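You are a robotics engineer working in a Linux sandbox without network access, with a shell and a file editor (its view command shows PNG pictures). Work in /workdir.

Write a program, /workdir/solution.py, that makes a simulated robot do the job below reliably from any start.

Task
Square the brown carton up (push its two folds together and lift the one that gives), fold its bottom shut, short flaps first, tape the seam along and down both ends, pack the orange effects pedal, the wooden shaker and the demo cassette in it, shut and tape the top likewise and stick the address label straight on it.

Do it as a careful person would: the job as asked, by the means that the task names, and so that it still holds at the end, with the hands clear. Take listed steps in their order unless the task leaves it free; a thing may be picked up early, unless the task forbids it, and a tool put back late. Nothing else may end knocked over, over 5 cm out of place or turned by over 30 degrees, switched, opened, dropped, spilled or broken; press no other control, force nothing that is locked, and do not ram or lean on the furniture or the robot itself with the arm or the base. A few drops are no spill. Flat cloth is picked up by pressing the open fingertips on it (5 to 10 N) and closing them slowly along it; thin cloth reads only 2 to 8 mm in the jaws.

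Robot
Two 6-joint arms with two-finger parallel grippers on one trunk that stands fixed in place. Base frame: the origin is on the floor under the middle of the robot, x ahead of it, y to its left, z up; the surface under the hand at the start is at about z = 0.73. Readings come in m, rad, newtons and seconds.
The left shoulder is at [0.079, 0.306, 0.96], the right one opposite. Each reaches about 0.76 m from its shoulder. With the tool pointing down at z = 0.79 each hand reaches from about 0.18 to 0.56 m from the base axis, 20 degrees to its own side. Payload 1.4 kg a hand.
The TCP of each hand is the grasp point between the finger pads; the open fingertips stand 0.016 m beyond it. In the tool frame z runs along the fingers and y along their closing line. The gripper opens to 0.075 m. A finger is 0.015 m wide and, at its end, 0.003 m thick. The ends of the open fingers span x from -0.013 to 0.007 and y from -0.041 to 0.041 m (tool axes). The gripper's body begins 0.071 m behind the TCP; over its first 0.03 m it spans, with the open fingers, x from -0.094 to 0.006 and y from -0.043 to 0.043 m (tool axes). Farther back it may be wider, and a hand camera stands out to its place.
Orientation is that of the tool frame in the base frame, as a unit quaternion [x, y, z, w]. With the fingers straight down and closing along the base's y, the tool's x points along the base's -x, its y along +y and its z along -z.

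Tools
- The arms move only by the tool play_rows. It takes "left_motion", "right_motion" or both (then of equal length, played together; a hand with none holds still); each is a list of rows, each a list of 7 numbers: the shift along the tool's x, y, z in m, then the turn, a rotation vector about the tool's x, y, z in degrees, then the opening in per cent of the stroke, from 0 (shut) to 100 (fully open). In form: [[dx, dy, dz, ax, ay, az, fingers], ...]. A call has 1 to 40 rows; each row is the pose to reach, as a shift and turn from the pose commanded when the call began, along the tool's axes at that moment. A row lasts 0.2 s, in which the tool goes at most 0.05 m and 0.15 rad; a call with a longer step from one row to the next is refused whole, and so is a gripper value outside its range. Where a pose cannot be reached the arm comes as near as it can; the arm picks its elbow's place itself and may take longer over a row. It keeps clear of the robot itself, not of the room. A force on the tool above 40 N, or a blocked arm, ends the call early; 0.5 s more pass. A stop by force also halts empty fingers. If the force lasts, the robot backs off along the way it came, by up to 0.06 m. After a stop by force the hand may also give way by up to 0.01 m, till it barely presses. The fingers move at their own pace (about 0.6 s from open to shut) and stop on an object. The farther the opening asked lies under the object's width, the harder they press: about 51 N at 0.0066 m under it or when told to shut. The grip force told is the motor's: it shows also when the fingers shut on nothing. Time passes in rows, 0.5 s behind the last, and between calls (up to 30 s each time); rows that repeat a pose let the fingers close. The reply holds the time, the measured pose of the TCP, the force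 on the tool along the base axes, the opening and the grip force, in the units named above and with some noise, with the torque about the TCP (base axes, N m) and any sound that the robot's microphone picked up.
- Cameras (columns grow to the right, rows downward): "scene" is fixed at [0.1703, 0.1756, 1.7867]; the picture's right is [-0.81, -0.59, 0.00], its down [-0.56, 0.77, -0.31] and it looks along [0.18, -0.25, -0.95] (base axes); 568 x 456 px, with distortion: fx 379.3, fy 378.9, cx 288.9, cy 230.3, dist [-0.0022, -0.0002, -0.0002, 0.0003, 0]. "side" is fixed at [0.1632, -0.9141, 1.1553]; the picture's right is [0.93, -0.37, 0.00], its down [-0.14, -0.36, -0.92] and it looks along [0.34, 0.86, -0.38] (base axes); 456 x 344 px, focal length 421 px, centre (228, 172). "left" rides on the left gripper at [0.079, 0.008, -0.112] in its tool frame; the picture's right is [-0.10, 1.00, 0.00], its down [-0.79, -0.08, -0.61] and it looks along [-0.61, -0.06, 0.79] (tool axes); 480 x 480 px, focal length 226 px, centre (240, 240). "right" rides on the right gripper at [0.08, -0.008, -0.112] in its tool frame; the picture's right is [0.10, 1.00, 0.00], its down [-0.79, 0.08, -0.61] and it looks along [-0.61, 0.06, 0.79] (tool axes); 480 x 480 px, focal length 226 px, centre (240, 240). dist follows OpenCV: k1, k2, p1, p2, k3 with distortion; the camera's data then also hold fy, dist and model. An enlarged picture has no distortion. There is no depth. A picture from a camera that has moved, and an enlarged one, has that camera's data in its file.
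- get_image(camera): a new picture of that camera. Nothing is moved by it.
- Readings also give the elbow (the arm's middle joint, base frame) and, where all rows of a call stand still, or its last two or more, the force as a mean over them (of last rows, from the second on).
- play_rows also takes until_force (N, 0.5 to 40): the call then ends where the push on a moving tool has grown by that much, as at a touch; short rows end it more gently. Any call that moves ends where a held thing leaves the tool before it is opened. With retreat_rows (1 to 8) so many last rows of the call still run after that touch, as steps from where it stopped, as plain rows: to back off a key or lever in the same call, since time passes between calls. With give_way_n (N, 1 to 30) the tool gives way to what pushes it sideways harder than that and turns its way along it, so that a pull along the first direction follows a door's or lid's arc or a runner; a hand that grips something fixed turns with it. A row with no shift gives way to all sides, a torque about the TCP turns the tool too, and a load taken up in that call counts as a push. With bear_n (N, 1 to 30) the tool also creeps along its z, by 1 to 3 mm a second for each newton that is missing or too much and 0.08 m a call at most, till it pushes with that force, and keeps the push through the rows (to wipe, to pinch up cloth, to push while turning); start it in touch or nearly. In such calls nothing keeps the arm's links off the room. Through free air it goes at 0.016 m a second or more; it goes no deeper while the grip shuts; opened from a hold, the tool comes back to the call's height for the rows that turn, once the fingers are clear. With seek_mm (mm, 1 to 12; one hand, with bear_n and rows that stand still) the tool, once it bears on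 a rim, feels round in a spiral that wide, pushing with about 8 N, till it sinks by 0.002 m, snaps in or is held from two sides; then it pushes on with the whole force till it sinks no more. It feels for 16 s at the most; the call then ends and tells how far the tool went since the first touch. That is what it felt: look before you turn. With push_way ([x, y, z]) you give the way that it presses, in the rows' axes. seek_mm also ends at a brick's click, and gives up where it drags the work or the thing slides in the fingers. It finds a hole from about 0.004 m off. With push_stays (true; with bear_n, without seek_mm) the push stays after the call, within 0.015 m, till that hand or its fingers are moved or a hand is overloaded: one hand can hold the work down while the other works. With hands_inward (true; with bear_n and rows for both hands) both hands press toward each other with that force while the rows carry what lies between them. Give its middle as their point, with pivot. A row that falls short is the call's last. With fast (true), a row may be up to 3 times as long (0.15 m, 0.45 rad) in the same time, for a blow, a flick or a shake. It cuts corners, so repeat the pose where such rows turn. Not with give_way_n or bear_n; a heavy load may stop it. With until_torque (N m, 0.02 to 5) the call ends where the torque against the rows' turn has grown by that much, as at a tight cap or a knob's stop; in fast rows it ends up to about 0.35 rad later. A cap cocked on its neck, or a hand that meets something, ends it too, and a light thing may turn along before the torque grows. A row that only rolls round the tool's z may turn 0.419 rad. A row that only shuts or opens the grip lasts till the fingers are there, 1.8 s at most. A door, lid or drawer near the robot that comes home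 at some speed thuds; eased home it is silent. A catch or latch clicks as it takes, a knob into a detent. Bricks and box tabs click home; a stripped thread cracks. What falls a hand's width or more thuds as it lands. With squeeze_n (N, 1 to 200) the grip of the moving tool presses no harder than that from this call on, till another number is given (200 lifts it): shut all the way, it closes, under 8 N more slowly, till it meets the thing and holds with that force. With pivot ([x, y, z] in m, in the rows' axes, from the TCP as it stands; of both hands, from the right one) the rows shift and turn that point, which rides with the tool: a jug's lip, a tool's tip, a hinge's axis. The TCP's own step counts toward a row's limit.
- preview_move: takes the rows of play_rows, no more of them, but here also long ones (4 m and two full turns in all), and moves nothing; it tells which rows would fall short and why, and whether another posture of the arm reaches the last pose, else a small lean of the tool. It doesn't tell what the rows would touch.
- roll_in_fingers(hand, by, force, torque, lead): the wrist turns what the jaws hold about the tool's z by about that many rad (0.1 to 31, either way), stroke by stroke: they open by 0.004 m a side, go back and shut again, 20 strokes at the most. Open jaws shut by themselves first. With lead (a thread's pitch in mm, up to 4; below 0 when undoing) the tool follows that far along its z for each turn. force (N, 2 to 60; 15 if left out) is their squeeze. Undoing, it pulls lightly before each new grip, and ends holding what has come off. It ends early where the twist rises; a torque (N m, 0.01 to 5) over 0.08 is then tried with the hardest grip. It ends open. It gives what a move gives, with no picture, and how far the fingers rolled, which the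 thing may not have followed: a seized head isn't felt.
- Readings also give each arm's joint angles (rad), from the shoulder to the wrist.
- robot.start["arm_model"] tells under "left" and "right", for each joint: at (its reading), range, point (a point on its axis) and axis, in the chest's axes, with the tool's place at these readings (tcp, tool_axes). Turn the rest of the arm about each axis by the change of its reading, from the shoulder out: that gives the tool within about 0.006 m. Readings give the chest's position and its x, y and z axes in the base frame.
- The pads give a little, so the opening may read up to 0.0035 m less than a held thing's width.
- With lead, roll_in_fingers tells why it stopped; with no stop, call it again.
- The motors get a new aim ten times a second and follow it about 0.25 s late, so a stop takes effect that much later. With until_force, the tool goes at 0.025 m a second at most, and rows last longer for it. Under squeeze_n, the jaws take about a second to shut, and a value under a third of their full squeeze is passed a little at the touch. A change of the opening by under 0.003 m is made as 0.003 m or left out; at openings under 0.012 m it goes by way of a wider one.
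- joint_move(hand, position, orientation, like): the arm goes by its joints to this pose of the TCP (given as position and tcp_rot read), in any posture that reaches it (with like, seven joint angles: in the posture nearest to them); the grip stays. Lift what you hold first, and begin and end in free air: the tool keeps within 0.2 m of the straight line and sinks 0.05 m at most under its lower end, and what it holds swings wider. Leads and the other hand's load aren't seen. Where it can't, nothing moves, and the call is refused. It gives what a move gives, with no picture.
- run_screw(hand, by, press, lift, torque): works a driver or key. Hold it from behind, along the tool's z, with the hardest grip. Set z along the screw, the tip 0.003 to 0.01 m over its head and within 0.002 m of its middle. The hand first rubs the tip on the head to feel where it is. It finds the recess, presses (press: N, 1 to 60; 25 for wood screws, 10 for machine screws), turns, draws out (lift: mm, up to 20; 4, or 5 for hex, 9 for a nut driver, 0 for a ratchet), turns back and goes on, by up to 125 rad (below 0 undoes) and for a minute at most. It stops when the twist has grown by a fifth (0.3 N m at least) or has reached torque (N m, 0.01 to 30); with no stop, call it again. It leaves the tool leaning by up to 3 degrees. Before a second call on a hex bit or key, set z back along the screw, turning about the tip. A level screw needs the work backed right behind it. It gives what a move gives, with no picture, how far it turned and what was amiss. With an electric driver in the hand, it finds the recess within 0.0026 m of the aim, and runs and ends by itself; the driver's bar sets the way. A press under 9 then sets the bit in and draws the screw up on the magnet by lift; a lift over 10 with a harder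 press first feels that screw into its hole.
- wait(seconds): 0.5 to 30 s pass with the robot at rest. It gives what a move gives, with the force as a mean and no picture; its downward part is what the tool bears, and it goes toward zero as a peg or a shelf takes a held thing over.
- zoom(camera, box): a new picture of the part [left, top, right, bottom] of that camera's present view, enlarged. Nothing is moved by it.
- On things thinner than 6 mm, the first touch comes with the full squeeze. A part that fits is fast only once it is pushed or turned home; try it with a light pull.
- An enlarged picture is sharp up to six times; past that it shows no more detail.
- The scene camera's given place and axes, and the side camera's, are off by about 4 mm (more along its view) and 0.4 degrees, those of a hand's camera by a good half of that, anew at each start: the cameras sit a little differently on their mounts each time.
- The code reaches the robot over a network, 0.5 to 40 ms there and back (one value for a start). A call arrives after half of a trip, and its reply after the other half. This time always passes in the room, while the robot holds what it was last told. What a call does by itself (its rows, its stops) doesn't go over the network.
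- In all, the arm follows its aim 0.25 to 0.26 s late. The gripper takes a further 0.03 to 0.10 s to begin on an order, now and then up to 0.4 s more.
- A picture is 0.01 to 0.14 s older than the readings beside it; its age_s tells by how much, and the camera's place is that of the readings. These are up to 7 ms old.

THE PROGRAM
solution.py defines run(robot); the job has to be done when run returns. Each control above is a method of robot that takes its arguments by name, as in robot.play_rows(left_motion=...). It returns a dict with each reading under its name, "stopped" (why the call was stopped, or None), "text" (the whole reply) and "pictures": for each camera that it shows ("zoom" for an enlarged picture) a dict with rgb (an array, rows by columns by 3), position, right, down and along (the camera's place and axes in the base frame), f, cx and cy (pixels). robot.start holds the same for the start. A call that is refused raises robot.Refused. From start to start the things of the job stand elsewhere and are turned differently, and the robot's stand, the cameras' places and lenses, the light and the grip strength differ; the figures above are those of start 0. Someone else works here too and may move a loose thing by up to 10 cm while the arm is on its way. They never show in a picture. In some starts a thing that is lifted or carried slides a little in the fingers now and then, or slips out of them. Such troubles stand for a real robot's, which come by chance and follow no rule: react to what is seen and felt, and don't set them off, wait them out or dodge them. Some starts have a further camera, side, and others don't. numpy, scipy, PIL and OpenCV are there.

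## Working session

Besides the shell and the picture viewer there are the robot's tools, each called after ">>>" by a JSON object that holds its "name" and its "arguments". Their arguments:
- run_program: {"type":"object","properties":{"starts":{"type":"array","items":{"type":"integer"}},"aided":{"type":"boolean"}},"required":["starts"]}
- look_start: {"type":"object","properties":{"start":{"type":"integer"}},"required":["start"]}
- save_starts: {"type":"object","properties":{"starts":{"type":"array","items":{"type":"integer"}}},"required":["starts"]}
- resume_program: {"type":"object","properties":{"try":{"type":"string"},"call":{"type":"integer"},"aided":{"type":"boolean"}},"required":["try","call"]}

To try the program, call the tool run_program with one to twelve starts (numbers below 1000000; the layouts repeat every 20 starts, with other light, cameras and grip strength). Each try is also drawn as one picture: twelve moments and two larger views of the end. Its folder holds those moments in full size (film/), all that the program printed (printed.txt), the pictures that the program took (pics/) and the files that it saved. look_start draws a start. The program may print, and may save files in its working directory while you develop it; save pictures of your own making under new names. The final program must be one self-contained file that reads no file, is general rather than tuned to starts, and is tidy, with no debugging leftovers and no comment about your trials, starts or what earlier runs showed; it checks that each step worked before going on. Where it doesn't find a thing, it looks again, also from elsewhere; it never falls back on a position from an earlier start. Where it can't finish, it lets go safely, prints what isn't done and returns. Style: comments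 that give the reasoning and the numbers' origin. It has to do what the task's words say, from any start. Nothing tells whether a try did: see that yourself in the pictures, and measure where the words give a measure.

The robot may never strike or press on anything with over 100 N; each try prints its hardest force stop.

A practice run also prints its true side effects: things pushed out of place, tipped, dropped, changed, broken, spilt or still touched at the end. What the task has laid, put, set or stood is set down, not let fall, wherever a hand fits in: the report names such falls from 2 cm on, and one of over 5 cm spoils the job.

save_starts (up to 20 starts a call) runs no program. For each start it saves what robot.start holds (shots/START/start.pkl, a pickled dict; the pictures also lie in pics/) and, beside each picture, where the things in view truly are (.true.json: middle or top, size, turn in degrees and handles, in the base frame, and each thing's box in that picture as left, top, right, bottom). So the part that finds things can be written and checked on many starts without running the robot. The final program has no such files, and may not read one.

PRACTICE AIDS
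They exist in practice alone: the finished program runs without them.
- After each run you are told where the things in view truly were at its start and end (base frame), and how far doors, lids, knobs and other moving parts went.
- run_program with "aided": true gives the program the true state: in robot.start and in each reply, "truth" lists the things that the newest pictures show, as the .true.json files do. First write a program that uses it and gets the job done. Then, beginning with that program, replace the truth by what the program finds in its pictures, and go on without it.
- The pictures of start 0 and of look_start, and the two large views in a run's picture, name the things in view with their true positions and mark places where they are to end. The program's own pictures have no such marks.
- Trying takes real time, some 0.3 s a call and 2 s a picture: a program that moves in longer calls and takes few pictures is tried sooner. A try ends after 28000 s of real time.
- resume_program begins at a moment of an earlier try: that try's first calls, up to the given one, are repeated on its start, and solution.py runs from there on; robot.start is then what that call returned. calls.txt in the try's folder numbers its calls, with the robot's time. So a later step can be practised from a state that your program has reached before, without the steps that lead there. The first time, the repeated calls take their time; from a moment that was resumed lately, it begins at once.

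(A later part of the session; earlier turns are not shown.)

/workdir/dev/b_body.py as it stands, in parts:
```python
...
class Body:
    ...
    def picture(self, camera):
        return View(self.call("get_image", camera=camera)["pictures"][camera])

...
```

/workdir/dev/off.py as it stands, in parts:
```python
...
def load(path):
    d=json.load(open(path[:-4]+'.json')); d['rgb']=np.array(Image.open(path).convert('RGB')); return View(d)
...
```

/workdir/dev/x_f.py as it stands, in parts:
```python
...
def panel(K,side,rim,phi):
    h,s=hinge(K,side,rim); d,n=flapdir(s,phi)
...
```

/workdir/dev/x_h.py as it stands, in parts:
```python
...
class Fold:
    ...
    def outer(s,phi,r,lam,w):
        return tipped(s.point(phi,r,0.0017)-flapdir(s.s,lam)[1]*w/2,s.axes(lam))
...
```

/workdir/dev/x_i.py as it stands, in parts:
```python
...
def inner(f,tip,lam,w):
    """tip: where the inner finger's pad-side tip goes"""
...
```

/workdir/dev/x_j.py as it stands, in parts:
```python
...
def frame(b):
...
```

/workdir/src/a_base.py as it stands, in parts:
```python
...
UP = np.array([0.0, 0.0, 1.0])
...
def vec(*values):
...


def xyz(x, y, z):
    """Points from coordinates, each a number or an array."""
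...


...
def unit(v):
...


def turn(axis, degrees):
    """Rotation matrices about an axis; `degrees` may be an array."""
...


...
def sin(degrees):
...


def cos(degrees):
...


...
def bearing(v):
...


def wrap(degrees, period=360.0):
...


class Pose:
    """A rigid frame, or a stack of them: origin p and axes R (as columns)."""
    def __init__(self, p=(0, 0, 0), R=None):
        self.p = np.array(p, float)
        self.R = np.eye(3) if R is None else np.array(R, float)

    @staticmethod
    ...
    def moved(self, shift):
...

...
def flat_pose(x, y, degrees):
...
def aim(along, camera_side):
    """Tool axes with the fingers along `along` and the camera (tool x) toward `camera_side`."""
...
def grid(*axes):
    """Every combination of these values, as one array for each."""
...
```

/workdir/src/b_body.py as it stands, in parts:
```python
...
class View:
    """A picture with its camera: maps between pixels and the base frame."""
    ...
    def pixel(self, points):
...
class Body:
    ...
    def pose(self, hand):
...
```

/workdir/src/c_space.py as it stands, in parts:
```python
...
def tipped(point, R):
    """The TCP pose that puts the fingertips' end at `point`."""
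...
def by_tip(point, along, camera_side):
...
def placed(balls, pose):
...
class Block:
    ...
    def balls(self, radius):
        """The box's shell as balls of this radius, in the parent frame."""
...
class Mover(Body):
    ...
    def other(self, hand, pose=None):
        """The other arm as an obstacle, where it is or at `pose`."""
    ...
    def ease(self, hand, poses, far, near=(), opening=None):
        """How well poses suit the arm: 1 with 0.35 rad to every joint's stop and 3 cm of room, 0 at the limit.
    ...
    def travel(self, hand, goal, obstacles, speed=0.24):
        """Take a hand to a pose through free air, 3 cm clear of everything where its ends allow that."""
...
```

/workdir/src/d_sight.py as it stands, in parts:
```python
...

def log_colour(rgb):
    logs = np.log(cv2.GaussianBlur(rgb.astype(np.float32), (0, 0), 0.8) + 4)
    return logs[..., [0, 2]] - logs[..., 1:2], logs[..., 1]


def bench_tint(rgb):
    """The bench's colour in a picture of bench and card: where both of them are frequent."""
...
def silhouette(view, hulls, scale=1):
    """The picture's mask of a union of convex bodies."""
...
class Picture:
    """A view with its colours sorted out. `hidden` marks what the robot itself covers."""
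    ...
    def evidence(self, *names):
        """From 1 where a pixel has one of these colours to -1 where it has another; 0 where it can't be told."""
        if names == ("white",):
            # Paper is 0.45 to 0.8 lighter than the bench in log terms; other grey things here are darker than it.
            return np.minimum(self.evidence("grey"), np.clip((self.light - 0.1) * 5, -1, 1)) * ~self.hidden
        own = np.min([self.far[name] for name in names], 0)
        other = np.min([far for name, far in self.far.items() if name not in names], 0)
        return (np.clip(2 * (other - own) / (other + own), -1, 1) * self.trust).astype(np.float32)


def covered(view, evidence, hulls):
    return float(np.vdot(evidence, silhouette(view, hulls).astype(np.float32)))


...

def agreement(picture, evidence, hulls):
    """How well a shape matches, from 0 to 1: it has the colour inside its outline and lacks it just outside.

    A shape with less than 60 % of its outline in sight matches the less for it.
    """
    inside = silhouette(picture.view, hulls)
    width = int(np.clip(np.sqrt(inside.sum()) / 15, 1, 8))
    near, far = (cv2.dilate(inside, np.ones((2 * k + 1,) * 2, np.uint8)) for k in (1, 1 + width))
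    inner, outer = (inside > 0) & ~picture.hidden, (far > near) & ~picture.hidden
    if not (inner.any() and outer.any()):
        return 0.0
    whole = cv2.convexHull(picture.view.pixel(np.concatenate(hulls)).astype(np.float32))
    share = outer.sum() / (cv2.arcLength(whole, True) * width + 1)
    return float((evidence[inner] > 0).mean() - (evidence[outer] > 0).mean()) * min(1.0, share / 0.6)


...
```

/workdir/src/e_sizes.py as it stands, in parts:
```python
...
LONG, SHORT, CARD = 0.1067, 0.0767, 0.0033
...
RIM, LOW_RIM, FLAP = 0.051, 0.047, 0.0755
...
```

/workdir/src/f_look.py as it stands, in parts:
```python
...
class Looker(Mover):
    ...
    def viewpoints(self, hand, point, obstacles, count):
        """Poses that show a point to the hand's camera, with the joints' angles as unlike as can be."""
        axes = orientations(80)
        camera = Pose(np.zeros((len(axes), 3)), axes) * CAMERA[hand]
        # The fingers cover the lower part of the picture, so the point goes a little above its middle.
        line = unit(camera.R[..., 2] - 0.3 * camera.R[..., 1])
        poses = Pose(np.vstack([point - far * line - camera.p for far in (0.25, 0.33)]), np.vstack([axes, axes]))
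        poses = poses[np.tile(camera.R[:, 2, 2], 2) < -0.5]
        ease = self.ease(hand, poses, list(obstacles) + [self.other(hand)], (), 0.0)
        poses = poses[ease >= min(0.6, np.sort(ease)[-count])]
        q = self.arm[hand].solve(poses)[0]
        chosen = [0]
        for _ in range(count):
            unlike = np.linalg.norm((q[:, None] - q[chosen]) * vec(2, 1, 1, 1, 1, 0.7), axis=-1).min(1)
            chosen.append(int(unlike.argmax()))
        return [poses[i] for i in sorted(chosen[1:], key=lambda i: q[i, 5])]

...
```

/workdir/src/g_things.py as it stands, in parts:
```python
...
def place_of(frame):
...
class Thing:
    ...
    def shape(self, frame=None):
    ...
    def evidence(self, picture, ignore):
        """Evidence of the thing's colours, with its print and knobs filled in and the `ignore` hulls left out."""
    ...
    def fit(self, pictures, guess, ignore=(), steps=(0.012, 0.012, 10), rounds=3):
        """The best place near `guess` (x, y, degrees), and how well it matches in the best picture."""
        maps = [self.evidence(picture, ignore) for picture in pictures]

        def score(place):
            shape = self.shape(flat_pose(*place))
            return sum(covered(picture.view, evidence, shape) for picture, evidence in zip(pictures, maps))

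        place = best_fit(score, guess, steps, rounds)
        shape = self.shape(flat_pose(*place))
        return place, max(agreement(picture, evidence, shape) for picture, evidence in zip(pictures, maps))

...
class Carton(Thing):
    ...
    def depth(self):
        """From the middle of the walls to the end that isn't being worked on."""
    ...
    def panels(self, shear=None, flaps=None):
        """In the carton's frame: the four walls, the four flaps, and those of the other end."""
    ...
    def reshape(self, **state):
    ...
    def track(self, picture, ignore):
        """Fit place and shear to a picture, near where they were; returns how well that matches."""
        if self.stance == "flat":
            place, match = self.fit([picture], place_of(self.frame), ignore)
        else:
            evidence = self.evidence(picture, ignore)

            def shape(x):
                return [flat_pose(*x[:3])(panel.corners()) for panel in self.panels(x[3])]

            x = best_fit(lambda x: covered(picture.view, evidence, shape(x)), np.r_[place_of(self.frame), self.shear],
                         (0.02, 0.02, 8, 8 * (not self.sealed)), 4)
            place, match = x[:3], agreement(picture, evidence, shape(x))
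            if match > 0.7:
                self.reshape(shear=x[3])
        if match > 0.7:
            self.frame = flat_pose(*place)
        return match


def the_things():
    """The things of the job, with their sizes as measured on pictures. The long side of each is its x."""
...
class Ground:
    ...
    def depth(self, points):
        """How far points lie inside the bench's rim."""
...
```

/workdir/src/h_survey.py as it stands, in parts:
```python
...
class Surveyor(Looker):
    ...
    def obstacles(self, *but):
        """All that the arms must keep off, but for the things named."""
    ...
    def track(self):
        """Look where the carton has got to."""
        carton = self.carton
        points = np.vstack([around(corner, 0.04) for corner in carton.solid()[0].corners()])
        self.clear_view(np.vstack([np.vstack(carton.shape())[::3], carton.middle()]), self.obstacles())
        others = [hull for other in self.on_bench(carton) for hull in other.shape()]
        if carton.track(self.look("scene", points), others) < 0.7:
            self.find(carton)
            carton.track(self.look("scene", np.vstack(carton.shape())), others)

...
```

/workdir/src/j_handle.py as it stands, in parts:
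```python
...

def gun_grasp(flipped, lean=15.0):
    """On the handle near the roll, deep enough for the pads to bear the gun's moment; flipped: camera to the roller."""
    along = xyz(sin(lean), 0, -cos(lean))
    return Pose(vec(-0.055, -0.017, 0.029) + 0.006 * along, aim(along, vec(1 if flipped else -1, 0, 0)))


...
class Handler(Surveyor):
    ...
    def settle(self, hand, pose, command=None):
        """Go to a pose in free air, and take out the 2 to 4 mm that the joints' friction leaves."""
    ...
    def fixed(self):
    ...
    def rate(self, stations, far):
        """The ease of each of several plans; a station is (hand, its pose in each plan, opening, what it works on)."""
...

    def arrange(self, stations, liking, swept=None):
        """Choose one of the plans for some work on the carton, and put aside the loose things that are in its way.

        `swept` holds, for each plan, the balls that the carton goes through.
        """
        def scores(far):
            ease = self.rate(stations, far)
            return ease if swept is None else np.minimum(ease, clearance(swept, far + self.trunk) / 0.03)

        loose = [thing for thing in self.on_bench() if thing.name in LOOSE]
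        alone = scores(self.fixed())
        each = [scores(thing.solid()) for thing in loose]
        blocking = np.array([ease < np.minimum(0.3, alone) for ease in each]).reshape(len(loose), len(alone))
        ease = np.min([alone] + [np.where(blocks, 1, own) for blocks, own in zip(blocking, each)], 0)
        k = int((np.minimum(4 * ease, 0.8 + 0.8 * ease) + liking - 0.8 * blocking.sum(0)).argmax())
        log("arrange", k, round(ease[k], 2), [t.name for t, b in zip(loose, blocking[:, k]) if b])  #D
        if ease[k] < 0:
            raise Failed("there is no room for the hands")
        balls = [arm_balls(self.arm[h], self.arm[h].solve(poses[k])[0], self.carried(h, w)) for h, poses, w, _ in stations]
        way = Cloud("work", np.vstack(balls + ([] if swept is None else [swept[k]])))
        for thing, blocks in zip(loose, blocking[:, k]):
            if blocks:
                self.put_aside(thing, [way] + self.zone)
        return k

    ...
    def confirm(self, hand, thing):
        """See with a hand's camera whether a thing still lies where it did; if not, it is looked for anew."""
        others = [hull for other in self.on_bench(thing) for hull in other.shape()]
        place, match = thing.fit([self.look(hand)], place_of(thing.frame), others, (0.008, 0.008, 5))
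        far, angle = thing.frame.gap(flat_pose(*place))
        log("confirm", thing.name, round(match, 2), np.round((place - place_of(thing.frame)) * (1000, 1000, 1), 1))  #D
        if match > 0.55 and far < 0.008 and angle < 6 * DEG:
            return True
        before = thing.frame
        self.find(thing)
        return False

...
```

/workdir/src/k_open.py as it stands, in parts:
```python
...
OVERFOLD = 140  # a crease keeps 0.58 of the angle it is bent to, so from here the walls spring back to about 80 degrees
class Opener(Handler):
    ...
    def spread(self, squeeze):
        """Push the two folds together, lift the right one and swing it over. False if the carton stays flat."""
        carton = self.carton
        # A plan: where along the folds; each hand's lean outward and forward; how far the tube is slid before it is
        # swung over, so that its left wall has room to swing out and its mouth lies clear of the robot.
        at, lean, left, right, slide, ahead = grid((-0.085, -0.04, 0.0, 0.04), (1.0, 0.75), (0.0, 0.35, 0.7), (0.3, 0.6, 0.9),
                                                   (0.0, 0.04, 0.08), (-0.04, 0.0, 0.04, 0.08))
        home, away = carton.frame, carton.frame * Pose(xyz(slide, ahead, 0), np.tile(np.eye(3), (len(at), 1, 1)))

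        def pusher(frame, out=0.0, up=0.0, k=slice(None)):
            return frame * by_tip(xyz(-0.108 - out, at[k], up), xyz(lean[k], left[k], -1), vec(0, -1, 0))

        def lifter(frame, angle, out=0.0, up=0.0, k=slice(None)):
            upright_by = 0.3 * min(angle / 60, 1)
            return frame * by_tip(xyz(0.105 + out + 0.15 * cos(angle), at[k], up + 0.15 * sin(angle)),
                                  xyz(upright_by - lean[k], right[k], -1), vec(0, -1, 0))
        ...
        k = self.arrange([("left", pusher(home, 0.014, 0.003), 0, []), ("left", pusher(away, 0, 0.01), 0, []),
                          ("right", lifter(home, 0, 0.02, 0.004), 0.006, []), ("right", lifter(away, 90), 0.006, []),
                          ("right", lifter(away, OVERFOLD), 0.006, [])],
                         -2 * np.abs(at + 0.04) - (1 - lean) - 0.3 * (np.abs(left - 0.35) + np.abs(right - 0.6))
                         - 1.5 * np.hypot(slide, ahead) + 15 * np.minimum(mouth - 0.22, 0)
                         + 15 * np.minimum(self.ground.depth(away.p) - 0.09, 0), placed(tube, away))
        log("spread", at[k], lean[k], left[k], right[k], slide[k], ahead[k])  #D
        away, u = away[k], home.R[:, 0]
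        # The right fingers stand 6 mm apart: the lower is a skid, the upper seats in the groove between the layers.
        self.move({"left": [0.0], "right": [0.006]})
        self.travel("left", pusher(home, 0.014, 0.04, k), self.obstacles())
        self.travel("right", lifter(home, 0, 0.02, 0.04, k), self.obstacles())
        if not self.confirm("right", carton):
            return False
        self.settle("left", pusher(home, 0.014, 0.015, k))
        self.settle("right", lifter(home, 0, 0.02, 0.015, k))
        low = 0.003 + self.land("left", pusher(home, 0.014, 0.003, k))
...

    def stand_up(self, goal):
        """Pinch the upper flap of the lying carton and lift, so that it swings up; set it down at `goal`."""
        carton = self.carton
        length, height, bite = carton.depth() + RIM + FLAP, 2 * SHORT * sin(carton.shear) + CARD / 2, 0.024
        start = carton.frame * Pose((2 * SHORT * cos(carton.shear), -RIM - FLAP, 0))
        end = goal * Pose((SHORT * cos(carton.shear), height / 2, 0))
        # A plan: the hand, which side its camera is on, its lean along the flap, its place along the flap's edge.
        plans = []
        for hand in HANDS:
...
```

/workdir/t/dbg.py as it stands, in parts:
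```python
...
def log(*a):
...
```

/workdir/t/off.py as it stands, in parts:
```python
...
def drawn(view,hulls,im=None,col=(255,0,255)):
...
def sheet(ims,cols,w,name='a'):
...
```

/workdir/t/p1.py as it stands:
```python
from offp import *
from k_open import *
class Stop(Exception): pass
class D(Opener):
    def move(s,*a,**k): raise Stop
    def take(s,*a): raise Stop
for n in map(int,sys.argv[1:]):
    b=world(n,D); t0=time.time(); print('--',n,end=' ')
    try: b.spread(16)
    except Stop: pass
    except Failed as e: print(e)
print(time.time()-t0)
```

>>> {"name": "run_program", "arguments": {"starts": [9,18], "aided": true}}

```text
start 9: the program ran to its end; ended at 316 s after 214 calls; force stops 0; side effects: none; picture: runs/061_start9/film.png
truly, at the start (base frame, m): brown carton middle [0.375, -0.185, 0.732], turned -90.0 degrees; orange effects pedal middle [0.564, -0.095, 0.749], turned -102.0 degrees; brown carton inside top [0.33, -0.185, 0.808], turned -90.0 degrees; wooden shaker middle [0.364, 0.108, 0.748], turned -13.0 degrees; demo cassette middle [0.565, -0.26, 0.765], turned -88.0 degrees; address label middle [0.5, 0.055, 0.805], turned -90.0 degrees; woofer middle [0.315, 0.365, 0.759], turned -90.0 degrees; brass thumb nut middle [0.295, 0.463, 0.737], turned -90.0 degrees; brass thumb nut middle [0.35, 0.463, 0.737], turned -90.0 degrees; woofer ring middle [0.315, 0.245, 0.735], turned -90.0 degrees; plywood frame middle [0.49, 0.385, 0.742], turned 0.0 degrees; brown carton left bottom flap middle [0.29, -0.155, 0.738], turned to 0.0 degrees (shut 90.0, open 0.0); brown carton front bottom flap middle [0.286, -0.185, 0.732], turned to 0.0 degrees (shut 90.0, open 0.0); brown carton left wall middle [0.375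, -0.155, 0.738], turned to 2.0 degrees (shut 90.0, open 0.0); brown carton back bottom flap middle [0.286, -0.335, 0.741], turned to 0.0 degrees (shut 90.0, open 0.0); brown carton back wall middle [0.375, -0.335, 0.741], turned to 178.0 degrees (shut 90.0, open 0.0)
truly, at the end (base frame, m): brown carton middle [0.374, -0.206, 0.854], turned -79.0 degrees; orange effects pedal middle [0.564, -0.095, 0.749], turned -102.0 degrees; brown carton inside top [0.44, -0.194, 0.913], turned -79.0 degrees; wooden shaker middle [0.364, 0.108, 0.748], turned -13.0 degrees; demo cassette middle [0.604, -0.258, 0.738], turned -87.0 degrees; address label middle [0.5, 0.055, 0.805], turned -90.0 degrees; woofer middle [0.315, 0.365, 0.759], turned -90.0 degrees; woofer ring middle [0.315, 0.245, 0.735], turned -90.0 degrees; red tape gun middle [0.424, -0.571, 0.759], turned 10.0 degrees; brass thumb nut middle [0.295, 0.463, 0.737], turned -90.0 degrees; brown carton right bottom flap middle [0.453, -0.304, 0.952], turned to 1.4 degrees (shut 90.0, open 0.0); brass thumb nut middle [0.35, 0.463, 0.737], turned -90.0 degrees; plywood frame middle [0.49, 0.385, 0.742], turned 0.0 degrees; brown carton right wall middle [0.469, -0.302, 0.869], turned to 86.2 degrees (shut 90.0, open 0.0); grey baffle middle [0.49, 0.238, 0.741], turned 0.0 degrees; brown carton front bottom flap middle [0.358, -0.209, 0.941], turned to 0.5 degrees (shut 90.0, open 0.0)
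truly, parts that move: brown carton left bottom flap turns from 90 (shut) to 0 (open) degrees: 0 at the start, 0 to 0 on the way, 0 at the end; brown carton front bottom flap turns from 90 (shut) to 0 (open) degrees: 0 at the start, 0 to 0.5 on the way, 0.5 at the end; brown carton left wall turns from 90 (shut) to 0 (open) degrees: 2 at the start, 2 to 135 on the way, 86.2 at the end; brown carton back bottom flap turns from 90 (shut) to 0 (open) degrees: 0 at the start, -4 to 0 on the way, -0.2 at the end; brown carton back wall turns from 90 (shut) to 0 (open) degrees: 178 at the start, 45 to 178 on the way, 93.8 at the end; brown carton right bottom flap turns from 90 (shut) to 0 (open) degrees: -0 at the start, -0 to 2.4 on the way, 1.4 at the end; brown carton right wall turns from 90 (shut) to 0 (open) degrees: 2 at the start, 2 to 135 on the way, 86.2 at the end; brown carton left top flap turns from 90 (shut) to 0 (open) degrees: 0 at the start, 0 to 0 on the way, 0 at the end

start 18: the program ran to its end; ended at 123 s after 103 calls; force stops 0; side effects: none; picture: runs/061_start18/film.png
truly, at the start (base frame, m): brown carton middle [0.451, -0.067, 0.732], turned -86.0 degrees; orange effects pedal middle [0.393, 0.119, 0.749], turned -84.0 degrees; brown carton inside top [0.407, -0.07, 0.808], turned -86.0 degrees; wooden shaker middle [0.456, 0.195, 0.748], turned 97.0 degrees; demo cassette middle [0.617, 0.0, 0.765], turned -92.0 degrees; address label middle [0.57, 0.192, 0.805], turned -88.0 degrees; woofer middle [0.365, 0.515, 0.759], turned -90.0 degrees; brown carton back bottom flap middle [0.373, -0.223, 0.741], turned to 0.0 degrees (shut 90.0, open 0.0); brown carton front bottom flap middle [0.363, -0.073,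 0.732], turned to 0.0 degrees (shut 90.0, open 0.0); brown carton left bottom flap middle [0.365, -0.043, 0.738], turned to 0.0 degrees (shut 90.0, open 0.0); woofer ring middle [0.365, 0.395, 0.735], turned -90.0 degrees; brass thumb nut middle [0.345, 0.613, 0.737], turned -90.0 degrees; brown carton back wall middle [0.462, -0.216, 0.741], turned to 178.0 degrees (shut 90.0, open 0.0); brown carton left wall middle [0.449, -0.037, 0.738], turned to 2.0 degrees (shut 90.0, open 0.0); brass thumb nut middle [0.4, 0.613, 0.737], turned -90.0 degrees; brown carton back top flap middle [0.55, -0.21, 0.741], turned to 0.0 degrees (shut 90.0, open 0.0)
truly, at the end (base frame, m): brown carton middle [0.451, -0.067, 0.732], turned -86.0 degrees; orange effects pedal middle [0.393, 0.119, 0.749], turned -84.0 degrees; brown carton inside top [0.407, -0.07, 0.808], turned -86.0 degrees; wooden shaker middle [0.456, 0.195, 0.748], turned 97.0 degrees; demo cassette middle [0.617, 0.0, 0.765], turned -92.0 degrees; address label middle [0.57, 0.192, 0.805], turned -88.0 degrees; woofer ring middle [0.365, 0.395, 0.735], turned -90.0 degrees; grey baffle middle [0.54, 0.388, 0.741], turned 0.0 degrees; label feeder middle [0.596, 0.193, 0.767], turned -88.0 degrees; red tape gun middle [0.489, -0.389, 0.759], turned 4.0 degrees; plywood frame middle [0.54, 0.535, 0.742], turned 0.0 degrees; brown carton back bottom flap middle [0.373, -0.223, 0.741], turned to 0.0 degrees (shut 90.0, open 0.0); brown carton left bottom flap middle [0.365, -0.043, 0.738], turned to 0.0 degrees (shut 90.0, open 0.0); brown carton left wall middle [0.449, -0.037, 0.738], turned to 2.0 degrees (shut 90.0, open 0.0); brown carton back wall middle [0.462, -0.216, 0.741], turned to 178.0 degrees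 (shut 90.0, open 0.0); brown carton left top flap middle [0.534, -0.031, 0.738], turned to 0.0 degrees (shut 90.0, open 0.0)
truly, parts that move: brown carton back bottom flap turns from 90 (shut) to 0 (open) degrees: 0 at the start, 0 to 0 on the way, 0 at the end; brown carton front bottom flap turns from 90 (shut) to 0 (open) degrees: 0 at the start, 0 to 0 on the way, 0 at the end; brown carton left bottom flap turns from 90 (shut) to 0 (open) degrees: 0 at the start, 0 to 0 on the way, 0 at the end; brown carton back wall turns from 90 (shut) to 0 (open) degrees: 178 at the start, 178 to 178 on the way, 178 at the end; brown carton left wall turns from 90 (shut) to 0 (open) degrees: 2 at the start, 2 to 2 on the way, 2 at the end; brown carton back top flap turns from 90 (shut) to 0 (open) degrees: 0 at the start, 0 to 0 on the way, 0 at the end; brown carton front top flap turns from 90 (shut) to 0 (open) degrees: 0 at the start, 0 to 0 on the way, 0 at the end; brown carton left top flap turns from 90 (shut) to 0 (open) degrees: 0 at the start, 0 to 0 on the way, 0 at the end
```

```bash
cd /workdir; grep -v " push " runs/061_start9/log.txt | cut -c1-190; grep " push " runs/061_start9/log.txt | tail -13 | cut -c1-100;  cat runs/061_start18/log.txt | cut -c1-190
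```

```text
errors eff [-1. -2.] -2.5 sha [ 0. -3.] 0.2 cas [-1. -1.] 1.2 lab [-1. -2.] -0.0 tap [0. 1.] -0.6
MARK survey call 66 t=87 real 74
[67 t=87] track 0.99 [  0.375  -0.186 -89.85 ] 2 [0. 0. 0. 0.] | true th=2  [0.375, -0.185, 0.732] -90 0 
arrange 273 0.37 []
spread -0.04 1.0 0.35 0.6 0.08 0.0
confirm carton 0.98 [ 3.8  3.  -1.2]
[85 t=117] peek 40 th=45  [0.376, -0.184, 0.732] -88 0
[96 t=139]   !! stopped in row 5 (right hand): the held thing left the tool; the commanded pose is now the measured one
[98 t=141] peek over th=135 rbf=2 [0.391, -0.248, 0.732] -86 0
[103 t=150] track 0.98 [  0.384  -0.26  -86.114] 87 [0. 0. 0. 0.] | true th=85  [0.384, -0.257, 0.732] -86 0 err [ 0. -3. -0.] -0.1
MARK square call 104 t=152 real 56
stand left -1.85 1 -20 -0.03 0
stand right 0.25 1 0 -0.03 16
[110 t=164] peek pinched 0.0211 th=84 bbf=-4 [0.387, -0.255, 0.732] -87 0
width 0.0029
[116 t=178] track 0.62 [  0.414  -0.2   -80.   ] 87 [0. 0. 0. 0.] | true th=86  [0.374, -0.206, 0.854] -79 79 err [-36.  -3.   2.] -1.0
orkdir/t/dbg.py", line 76, in stages
    try: s(b)
         ~^^^
  File "/workdir/t/r2.py", line 21, in stand
    x=min(0.44,b.carton.frame.p[0]+0.03); b.stand_up(flat_pose(x,-0.2,-80))
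                                          ~~~~~~~~~~^^^^^^^^^^^^^^^^^^^^^^^
  File "/workdir/src/k_open.py", line 148, in stand_up
    self.track()
    ~~~~~~~~~~^^
  File "/workdir/src/h_survey.py", line 90, in track
    self.find(carton)
    ~~~~~~~~~^^^^^^^^
  File "/workdir/src/h_survey.py", line 78, in find
    raise Failed(f"the {thing.name} is not to be seen")
a_base.Failed: the carton is not to be seen

[214 t=316] peek failed th=86  [0.374, -0.206, 0.854] -79 79
[78 t=107] push 5 0 [-0.105 -0.043  0.003] [ 0.255 -0.043  0.003]
[79 t=109] push 10 0 [-0.104 -0.043  0.004] [ 0.254 -0.043  0.003]
[80 t=110] push 13 0 [-0.103 -0.043  0.004] [ 0.252 -0.043  0.01 ]
[81 t=112] push 16 8 [-0.103 -0.043  0.005] [ 0.248 -0.043  0.023]
[82 t=114] push 16 15 [-0.103 -0.043  0.005] [ 0.244 -0.042  0.038]
[83 t=115] push 12.8 25 [-0.104 -0.043  0.004] [ 0.235 -0.041  0.066]
[84 t=117] push 9.6 40 [-0.105 -0.044  0.003] [ 0.212 -0.041  0.1  ]
[86 t=119] push 6 60 [-0.106 -0.043  0.002] [ 0.169 -0.043  0.132]
[87 t=121] push 4.5 80 [-0.106 -0.043  0.002] [ 0.124 -0.045  0.145]
[88 t=122] push 4 90 [-0.107 -0.043  0.002] [ 0.101 -0.045  0.146]
[89 t=124] push 4.5 90 [-0.103 -0.044  0.01 ] [ 0.098 -0.048  0.152]
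[90 t=127] push 4.5 90 [-0.02  -0.043  0.018] [ 0.175 -0.048  0.153]
[91 t=129] push 4 95 [-0.025 -0.046  0.002] [ 0.166 -0.047  0.145]
errors eff [ 1. -5.] -2.5 sha [ 1. -6.] 0.1 cas [ 1. -5.] 0.2 lab [ 1. -5.] 0.2 tap [ 3. -1.] -0.2
MARK survey call 68 t=82 real 69
[69 t=82] track 0.99 [  0.454  -0.071 -86.136] 2 [0. 0. 0. 0.] | true th=2  [0.451, -0.067, 0.732] -86 0 
arrange 93 1.0 ['effects pedal', 'tape gun']
shift effects pedal left 2.46 [0.394  0.1137 3.4946] [  0.42   0.1  -90.  ]
confirm effects pedal 0.55 [ 1.7 -0.4  0.5]
shift effects pedal left 2.45 [0.394  0.1136 2.9743] [  0.42   0.1  -90.  ]
confirm effects pedal 0.55 [ 2.   1.4 -1.3]
shift effects pedal left 2.43 [0.395  0.1136 3.1489] [  0.42   0.1  -90.  ]
confirm effects pedal 0.55 [0.2 1.2 3. ]
shift effects pedal left 2.44 [0.3945 0.114  3.4369] [  0.42   0.1  -90.  ]
confirm effects pedal 0.55 [1.3 1.  1.7]
h - 0.22, 0)
                     + 15 * np.minimum(self.ground.depth(away.p) - 0.09, 0), placed(tube, away))
  File "/workdir/src/j_handle.py", line 96, in arrange
    self.put_aside(thing, [way] + self.zone)
    ~~~~~~~~~~~~~~^^^^^^^^^^^^^^^^^^^^^^^^^^
  File "/workdir/src/j_handle.py", line 213, in put_aside
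    self.shift(thing, frames, self.liking_for(thing, frames))
    ~~~~~~~~~~^^^^^^^^^^^^^^^^^^^^^^^^^^^^^^^^^^^^^^^^^^^^^^^
  File "/workdir/src/j_handle.py", line 201, in shift
    raise Failed(f"the {thing.name} could not be moved")
a_base.Failed: the effects pedal could not be moved

[103 t=123] peek failed th=2  [0.451, -0.067, 0.732] -86 0
```

```bash
cd /workdir/t; cat > v1.py <<'E'
from off import *
from g_things import *
ims=[]
for f in sys.argv[1:]:
    view,tint,hidden,ignore,c,truth=pickle.load(open(f,'rb')); p=Picture(view,tint,hidden); e=c.evidence(p,ignore)
    ims+=[drawn(view,c.shape()),np.dstack([(e*127+128).astype(np.uint8)]*3)]
f=sorted(glob.glob('/workdir/runs/061_start18/pics/*_left.png'))[-1]; d=json.load(open(f[:-4]+'.json')); d['rgb']=np.array(Image.open(f).convert('RGB')); v=View(d)
p=Picture(v,bench_tint(np.array(Image.open(sorted(glob.glob('/workdir/runs/061_start18/pics/*_left.png'))[2]).convert('RGB'))),np.zeros((480,480))); e=the_things()['effects pedal'].evidence(p,[])
ims+=[v.rgb,np.dstack([(e*127+128).astype(np.uint8)]*3)]
sheet(ims,4,420)
E
python3 v1.py ../runs/061_start9/trk1*.pkl
```

```text
(no output)
```

View /workdir/v/a.png

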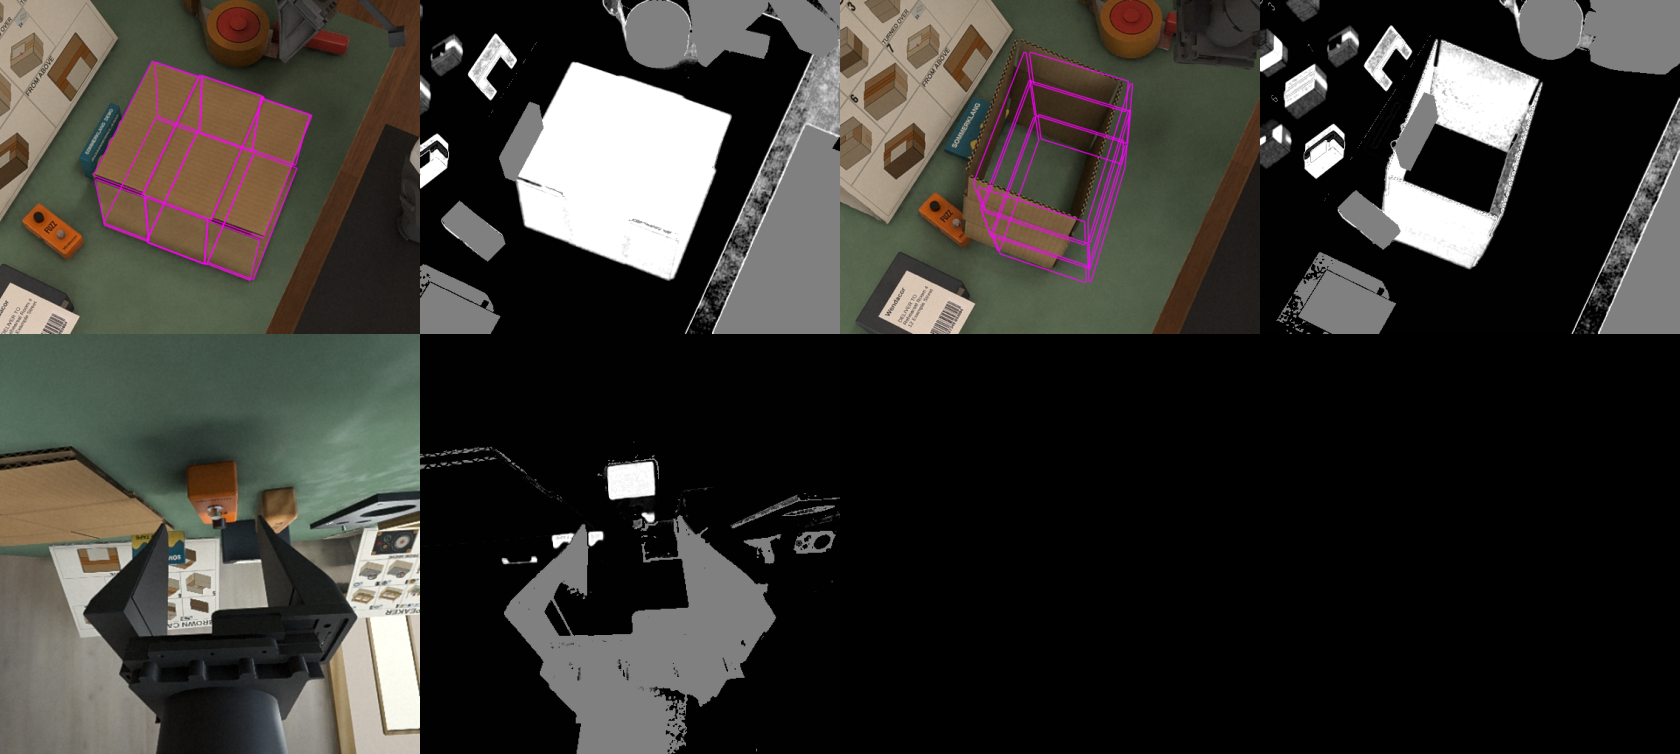

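```bash
cd /workdir; python3 - <<'E'
s=open('src/d_sight.py').read()
s=s.replace('''        other = np.min([far for name, far in self.far.items() if name not in names], 0)
        return (np.clip(2 * (other - own) / (other + own), -1, 1) * self.trust).astype(np.float32)
''','''        other = np.min([far for name, far in self.far.items() if name not in names], 0)
        evidence = np.clip(2 * (other - own) / (other + own), -1, 1) * self.trust
        if names[0] not in COLD:
            # Shade and sheen turn one warm colour into another, so those speak only weakly against each other.
            evidence[(evidence < 0) & (other < np.min([self.far[name] for name in COLD], 0))] *= 0.15
        return evidence.astype(np.float32)
''').replace('''

def log_colour''','''COLD = ("bench", "grey", "blue")


def log_colour''',1)
s=s.replace('''    inner, outer = (inside > 0) & ~picture.hidden, (far > near) & ~picture.hidden
    if not (inner.any() and outer.any()):
        return 0.0
    whole = cv2.convexHull(picture.view.pixel(np.concatenate(hulls)).astype(np.float32))
    share = outer.sum() / (cv2.arcLength(whole, True) * width + 1)
    return float((evidence[inner] > 0).mean() - (evidence[outer] > 0).mean()) * min(1.0, share / 0.6)
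''','''    inner, outer = evidence[inside > 0], evidence[far > near]
    whole = cv2.convexHull(picture.view.pixel(np.concatenate(hulls)).astype(np.float32))
    share = np.count_nonzero(outer) / (cv2.arcLength(whole, True) * width + 1)
    within, without = (np.maximum(part, 0).sum() / (np.abs(part).sum() + 1) for part in (inner, outer))
    return float(within - without) * min(1.0, share / 0.5)
''').replace("less than 60 % of its outline","less than half of its outline").replace("def agreement(picture, evidence, hulls)","def agreement(view, evidence, hulls)").replace("silhouette(picture.view, hulls)\n    width","silhouette(view, hulls)\n    width").replace("cv2.convexHull(picture.view.pixel(np.conc","cv2.convexHull(view.pixel(np.conc")
open('src/d_sight.py','w').write(s)
s=open('src/g_things.py').read().replace("agreement(picture, ","agreement(picture.view, "); open('src/g_things.py','w').write(s)
s=open('src/k_open.py').read()
a=s.index('    def stand_up(')
s=s[:a]+'''    def stand_up(self, goals, liking):
        """Pinch the upper flap of the lying carton and lift, so that it swings up; set it down at one of `goals`."""
        carton = self.carton
        length, height, bite = carton.depth() + RIM + FLAP, 2 * SHORT * sin(carton.shear) + CARD, 0.024
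        # The carton swings about the far edge of its lower wall, which slides on the bench from `start` to `end`.
        start = carton.frame * Pose((0, carton.depth(), 0))
        edge = Pose((2 * SHORT * cos(carton.shear), -length, height - CARD / 2))  # of the upper flap, from there
        shell = np.vstack([block.balls(0.015) for block in carton.blocks]) - (0, carton.depth(), 0, 0)
        # A plan: the goal; the camera's side; the tool's lean along the flap, its place on the flap, and how far
        # short of upright the carton is let go (from 31 degrees short it rocks onto its end).
        goal, side, sway, along, short = grid(np.arange(len(goals.p)), (-1, 1), (-20, 0, 20), (-0.03, 0.0), (0, 7, 14))
        end = (goals * Pose((-SHORT * cos(carton.shear), -height / 2, 0)))[goal]
        axes = turn(vec(0, 1, 0), sway) @ aim(-UP, xyz(side, 0, 0))

        def sliding(share):
            return flat_pose(*(start.p + share * (end.p - start.p))[:, :2].T,
                             place_of(start)[2] + share * wrap(bearing(end.R[..., 0]) - place_of(start)[2]))

        def tilted(tilt, share):
            return sliding(share) * Pose(R=turn(vec(1, 0, 0), -tilt))

        def pinch(tilt, share, lean, back=0.0):
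            """The tool, leaning forward, with the flap's edge between its pads."""
            point = (tilted(tilt, share) * edge)(xyz(along, 0, 0)[:, None])[:, 0]
            return tipped(point, sliding(share).R @ turn(vec(1, 0, 0), lean) @ axes) * Pose((bite - back) * UP)

        stages = [(10, 0.08, 45), (20, 0.2, 45), (32, 0.35, 45), (45, 0.54, 45), (60, 0.75, 30), (74, 0.9, 16), (90 - short, 1, short)]
        poses = [pinch(0, 0, 45, 0.05), pinch(0, 0, 45)] + [pinch(*stage) for stage in stages] + [pinch(*stages[-1], 0.04)]
        swept = np.concatenate([placed(shell, tilted(*stage[:2])) for stage in stages[1::2] + [(90, 1)]], 1)
        k = self.arrange([("right", pose, 0.04, []) for pose in poses[:2] + poses[4::2]],
                         liking[goal] - np.abs(sway) / 100 - 5 * np.abs(along) - short / 70, swept)
        log("stand", place_of(goals[goal[k]]), side[k], sway[k], along[k], short[k])  #D
        poses = [pose[k] for pose in poses]
        # Coming at 45 degrees, the upper finger takes the flap's face while the lower one passes under its edge.
        raised = bite / 2 * unit(start.R[:, 1] + UP)
        self.move({"right": [bite + 0.016]})
        self.travel("right", poses[0].moved(raised), self.obstacles())
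        self.settle("right", poses[1].moved(raised))
        self.move({"right": [0.0]}, hold=6, squeeze_n=10)
        self.move({"right": poses[2:6]}, speed=0.08, spin=25)
        self.move({"right": poses[6:-1]}, speed=0.08, spin=25, squeeze_n=200, hold=1)
        self.move({"right": [0.035]}, hold=3)
        self.move({"right": poses[-1]}, speed=0.06)
        carton.frame = goals[goal[k]]
        carton.reshape(stance="standing")
        self.track()
'''
s=s.replace("(0.0, 0.35, 0.7), (0.3, 0.6, 0.9),","(0.0, 0.35, 0.7), (-0.1, 0.3, 0.6, 0.9),")
open('src/k_open.py','w').write(s)
s=open('src/a_base.py').read()
s=s.replace('''        self.p = np.array(p, float)
        self.R = np.eye(3) if R is None else np.array(R, float)
''','''        p, R = np.array(p, float), np.eye(3) if R is None else np.array(R, float)
        self.p, self.R = p + 0 * R[..., 0], R + 0 * p[..., None]
''')
open('src/a_base.py','w').write(s)
s=open('src/k_open.py').read().replace("Pose(xyz(slide, ahead, 0), np.tile(np.eye(3), (len(at), 1, 1)))","Pose(xyz(slide, ahead, 0))"); open('src/k_open.py','w').write(s)
s=open('src/f_look.py').read().replace("Pose(np.zeros((len(axes), 3)), axes)","Pose(R=axes)"); open('src/f_look.py','w').write(s)
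s=open('src/j_handle.py').read().replace('''        if ease[k] < 0:
''','''        log("  ", [round(float(self.rate([(h, p[k], w, n)], self.fixed())), 2) for h, p, w, n in stations])  #D
        if ease[k] < 0:
''').replace('''        before = thing.frame
''',''); open('src/j_handle.py','w').write(s)
E
cd t; cat > v1.py <<'E'
from off import *
from g_things import *
ims=[]
for f in sys.argv[1:]:
    view,tint,hidden,ignore,c,truth=pickle.load(open(f,'rb')); p=Picture(view,tint,hidden); e=c.evidence(p,ignore)
    print(c.track(p,ignore),place_of(c.frame),c.shear)
    ims+=[drawn(view,c.shape()),np.dstack([(e*127+128).astype(np.uint8)]*3)]
sheet(ims,4,420)
E
python3 v1.py ../runs/061_start9/trk1*.pkl;  python3 -u p1.py 6 12 16 13 11 2>&1 | tr '\n' ' ' | sed 's/-- /\n/g' | cut -c1-200
```

```text
0.9981961846351624 [  0.3841  -0.2598 -86.1296] 86.51312041335629
0.7072632312774658 [  0.4434  -0.2025 -77.228 ] 81.54060574851644

6 arrange 265 -0.33 []    [-0.33, 0.08, 0.49, 0.76, 0.75] there is no room for the hands 
12 arrange 212 -0.11 []    [0.47, 1.0, -0.11, 1.0, 1.0] there is no room for the hands 
16 arrange 807 -0.1 ['tape gun']    [0.05, 1.0, -0.1, 1.0, 1.0] there is no room for the hands 
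13 arrange 478 0.17 []    [0.22, 0.41, 1.0, 1.0, 0.17] spread -0.04 0.75 0.0 0.9 0.08 0.04 
11 arrange 203 0.38 ['cassette']    [1.0, 1.0, 1.0, 1.0, 1.0] shift cassette right 2.74 [  0.503  -0.174 -85.   ] [ 0.56 -0.24 75.  ] 2.829798936843872 
```

```bash
cd /workdir/t; cat > v2.py <<'E'
from off import *
from g_things import *
view,tint,hidden,ignore,c,truth=pickle.load(open(sys.argv[1],'rb')); p=Picture(view,tint,hidden); e=c.evidence(p,ignore)
c.frame=flat_pose(0.449,-0.1995,-79); c.reshape(shear=86)
sheet([view.rgb,drawn(view,c.shape(),np.dstack([(e*127+128).astype(np.uint8)]*3))],2,760); print(agreement(view,e,c.shape()))
E
python3 v2.py ../runs/061_start9/trk117.pkl
```

```text
0.6745963096618652
```

View /workdir/v/a.png

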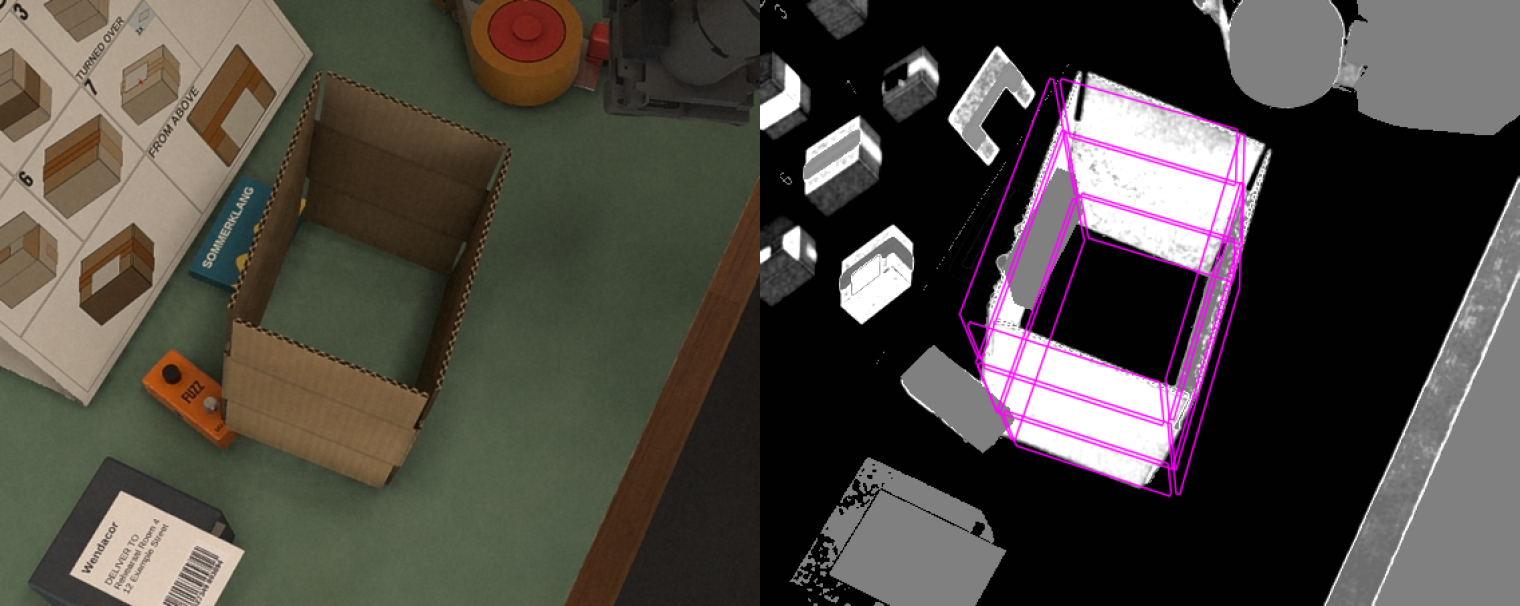

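```bash
cd /workdir; python3 - <<'E'
s=open('src/k_open.py').read()
a=s.index("        # A plan: where along the folds;"); b=s.index("        # The right fingers stand 6 mm apart")
s=s[:a]+'''        # A plan: where along the folds, and how far the tube is slid before it is swung over, so that its left wall
        # has room to swing out and its mouth lies clear of the robot.
        at, slide, ahead = grid((-0.11, -0.085, -0.04, 0.0, 0.04, 0.085), (0.0, 0.04, 0.08), (-0.04, 0.0, 0.04, 0.08))
        home, away, u = carton.frame, carton.frame * Pose(xyz(slide, ahead, 0)), carton.frame.R[:, 0]

        # A hand's style: its lean outward (1 is 45 degrees), its lean forward, and its camera's side.
        def pusher(frame, at, style, out=0.0, up=0.0):
            return frame * by_tip(xyz(-0.108 - out, at, up), xyz(style[0], style[1], -1), xyz(0, style[2], 0))

        def lifter(frame, at, style, angle, out=0.0, up=0.0):
            return frame * by_tip(xyz(0.105 + out + 0.15 * cos(angle), at, up + 0.15 * sin(angle)),
                                  xyz(0.3 * min(angle / 60, 1) - style[0], style[1], -1), xyz(0, style[2], 0))

        def stations(hand, k, style):
            if hand == "left":
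                poses = [pusher(home, at[k], style, 0.014, 0.003), pusher(away[k], at[k], style, 0, 0.01)]
            else:
                poses = [lifter(home, at[k], style, 0, 0.02, 0.004)] + [lifter(away[k], at[k], style, a) for a in (90, OVERFOLD)]
            return [(hand, pose, 0.006, []) for pose in poses]

        styles = np.array(grid((1.0, 0.7), (-0.5, -0.1, 0.3, 0.6, 0.9, 1.3), (-1, 1)))
        fancy = -(1 - styles[0]) - 0.3 * np.abs(styles[1] - 0.45) - 0.15 * (styles[2] > 0)
        chosen = {h: self.styles_for(lambda k, i: stations(h, k, styles[:, i]), len(at), fancy) for h in HANDS}
        lying = copy.copy(carton)
        lying.stance = "lying"
        tube = np.vstack([panel.balls(0.012) for shear in (100, OVERFOLD) for panel in lying.panels(shear)[::4]]
                         + [panel.balls(0.012) for panel in lying.panels(80)[1::4]])
        k = self.arrange([station for h in HANDS for station in stations(h, slice(None), styles[:, chosen[h]])],
                         fancy[chosen["left"]] + fancy[chosen["right"]] - 2 * np.abs(at + 0.04) - 1.5 * np.hypot(slide, ahead)
                         + 15 * np.minimum(away(0, -RIM - FLAP, 0)[:, 0] - 0.22, 0)
                         + 15 * np.minimum(self.ground.depth(away.p) - 0.09, 0), placed(tube, away))
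        log("spread", at[k], styles[:, chosen["left"][k]], styles[:, chosen["right"][k]], slide[k], ahead[k])  #D
        away = away[k]

        def left(frame, *offsets):
            return pusher(frame, at[k], styles[:, chosen["left"][k]], *offsets)

        def right(frame, *offsets):
            return lifter(frame, at[k], styles[:, chosen["right"][k]], *offsets)

'''+s[b:]
import re
head,tail=s[:s.index("        # The right fingers stand 6 mm apart")],s[s.index("        # The right fingers stand 6 mm apart"):]
tail=tail.replace("pusher(","left(").replace("lifter(","right(").replace(", k)",")")
s=head+tail
open('src/k_open.py','w').write(s)
s=open('src/j_handle.py').read()
s=s.replace('''    def arrange(self''','''    def styles_for(self, stations, count, liking):
        """For each of `count` plans, the style that suits one hand best; stations(plans, styles) gives its poses."""
        plan, style = grid(np.arange(count), np.arange(len(liking)))
        own = stations(plan, style)
        ease = self.rate(own, self.fixed())
        roomy = self.rate(own, self.obstacles(self.carton)[1:]) > np.minimum(0.3, ease - 0.01)
        return (comfort(ease) + liking[style] + 0.8 * roomy).reshape(count, -1).argmax(1)

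    def arrange(self''').replace("(np.minimum(4 * ease, 0.8 + 0.8 * ease) + liking - 0.8","(comfort(ease) + liking - 0.8").replace('''def gun_grasp(''','''def comfort(ease):
    """The worth of an ease: it falls steeply under a quarter (5 degrees to a joint's stop, or 8 mm of room)."""
    return np.minimum(4 * ease, 0.8 + 0.8 * ease)


def gun_grasp(''',1)
open('src/j_handle.py','w').write(s)
s=open('src/g_things.py').read().replace("if match > 0.7:","if match > 0.8:"); open('src/g_things.py','w').write(s)
s=open('src/h_survey.py').read().replace("others) < 0.7:","others) < 0.8:"); open('src/h_survey.py','w').write(s)
E
cd t; python3 -u p1.py $(seq 0 19) 2>&1 | tr '\n' ' ' | sed 's/-- /\n/g; s/  */ /g' | cut -c1-170
```

```text
0 arrange 9 1.0 ['tape gun'] [1.0, 1.0, 1.0, 1.0, 1.0] shift tape gun right 4.69 [ 0.512 -0.526 8. ] [ 0.52 -0.58 30. ] 
1 arrange 11 0.42 [] [1.0, 1.0, 1.0, 1.0, 0.95] spread -0.11 [ 1. 0.3 -1. ] [ 1. 0.9 -1. ] 0.08 0.08 
2 arrange 30 0.37 ['tape gun'] [0.79, 1.0, 1.0, 1.0, 1.0] shift tape gun right 4.79 [ 0.452 -0.431 15. ] [ 0.52 -0.44 45. ] 
3 arrange 9 0.85 ['tape gun'] [1.0, 1.0, 1.0, 1.0, 1.0] shift tape gun right 4.79 [ 0.475 -0.49 15. ] [ 0.48 -0.56 30. ] 
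4 arrange 21 0.46 [] [1.0, 1.0, 1.0, 1.0, 1.0] spread -0.085 [ 1. 0.3 -1. ] [ 1. 0.3 -1. ] 0.08 0.0 
5 arrange 16 0.35 [] [1.0, 1.0, 1.0, 1.0, 1.0] spread -0.085 [ 1. 0.3 -1. ] [ 1. 0.6 -1. ] 0.04 -0.04 
6 arrange 7 0.32 ['effects pedal'] [0.39, 0.67, 1.0, 1.0, 1.0] shift effects pedal left 2.21 [ 0.282 0.041 -26. ] [ 0.28 0.26 -60. ] 
7 arrange 41 0.42 ['tape gun'] [1.0, 1.0, 0.75, 1.0, 1.0] shift tape gun right 1.7 [ 0.445 -0.535 0. ] [ 0.56 -0.6 15. ] 
8 arrange 21 0.73 ['effects pedal'] [1.0, 1.0, 1.0, 1.0, 0.84] shift effects pedal left 2.75 [ 0.306 0.097 -24. ] [0.3 0.18 0. ] 
9 arrange 21 0.52 [] [1.0, 1.0, 1.0, 1.0, 0.83] spread -0.085 [ 1. 0.3 -1. ] [ 1. 0.3 -1. ] 0.08 0.0 
10 arrange 9 0.94 [] [1.0, 1.0, 1.0, 1.0, 1.0] spread -0.11 [ 1. 0.3 -1. ] [ 1. 0.3 -1. ] 0.08 0.0 
11 arrange 23 0.33 ['cassette'] [1.0, 1.0, 0.94, 1.0, 1.0] shift cassette right 2.74 [ 0.503 -0.174 -85. ] [ 0.56 -0.24 75. ] 
12 arrange 8 0.05 ['tape gun'] [1.0, 1.0, 0.33, 1.0, 1.0] shift tape gun right 3.23 [ 0.267 -0.332 -45. ] [ 0.28 -0.4 15. ] 
13 arrange 46 0.6 ['tape gun'] [0.74, 1.0, 1.0, 1.0, 1.0] the tape gun can't be moved 
14 arrange 33 0.47 ['effects pedal'] [1.0, 1.0, 1.0, 1.0, 0.47] shift effects pedal left 2.74 [ 0.265 -0.007 25. ] [0.26 0.08 0. ] 
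15 arrange 9 0.58 ['shaker'] [1.0, 1.0, 1.0, 1.0, 1.0] shift shaker left 2.83 [ 0.32 0.118 -38. ] [ 0.36 0.12 75. ] 
16 arrange 38 0.43 ['tape gun'] [0.52, 0.48, 0.43, 1.0, 0.84] shift tape gun right -3.94 [ 0.44 -0.64 10. ] [ 0.64 -0.12 45. ] 
17 arrange 11 0.33 [] [1.0, 1.0, 1.0, 1.0, 1.0] spread -0.11 [ 0.7 0.6 -1. ] [ 1. 0.6 -1. ] 0.08 0.08 
18 arrange 5 0.39 ['tape gun'] [1.0, 1.0, 1.0, 1.0, 1.0] shift tape gun right 4.84 [ 0.489 -0.389 4. ] [ 0.5 -0.44 45. ] 
19 arrange 9 0.54 ['effects pedal'] [1.0, 1.0, 1.0, 1.0, 0.67] shift effects pedal left 2.43 [0.338 0.073 3. ] [ 0.4 0.06 30. ] 2.1026077270507812 
```

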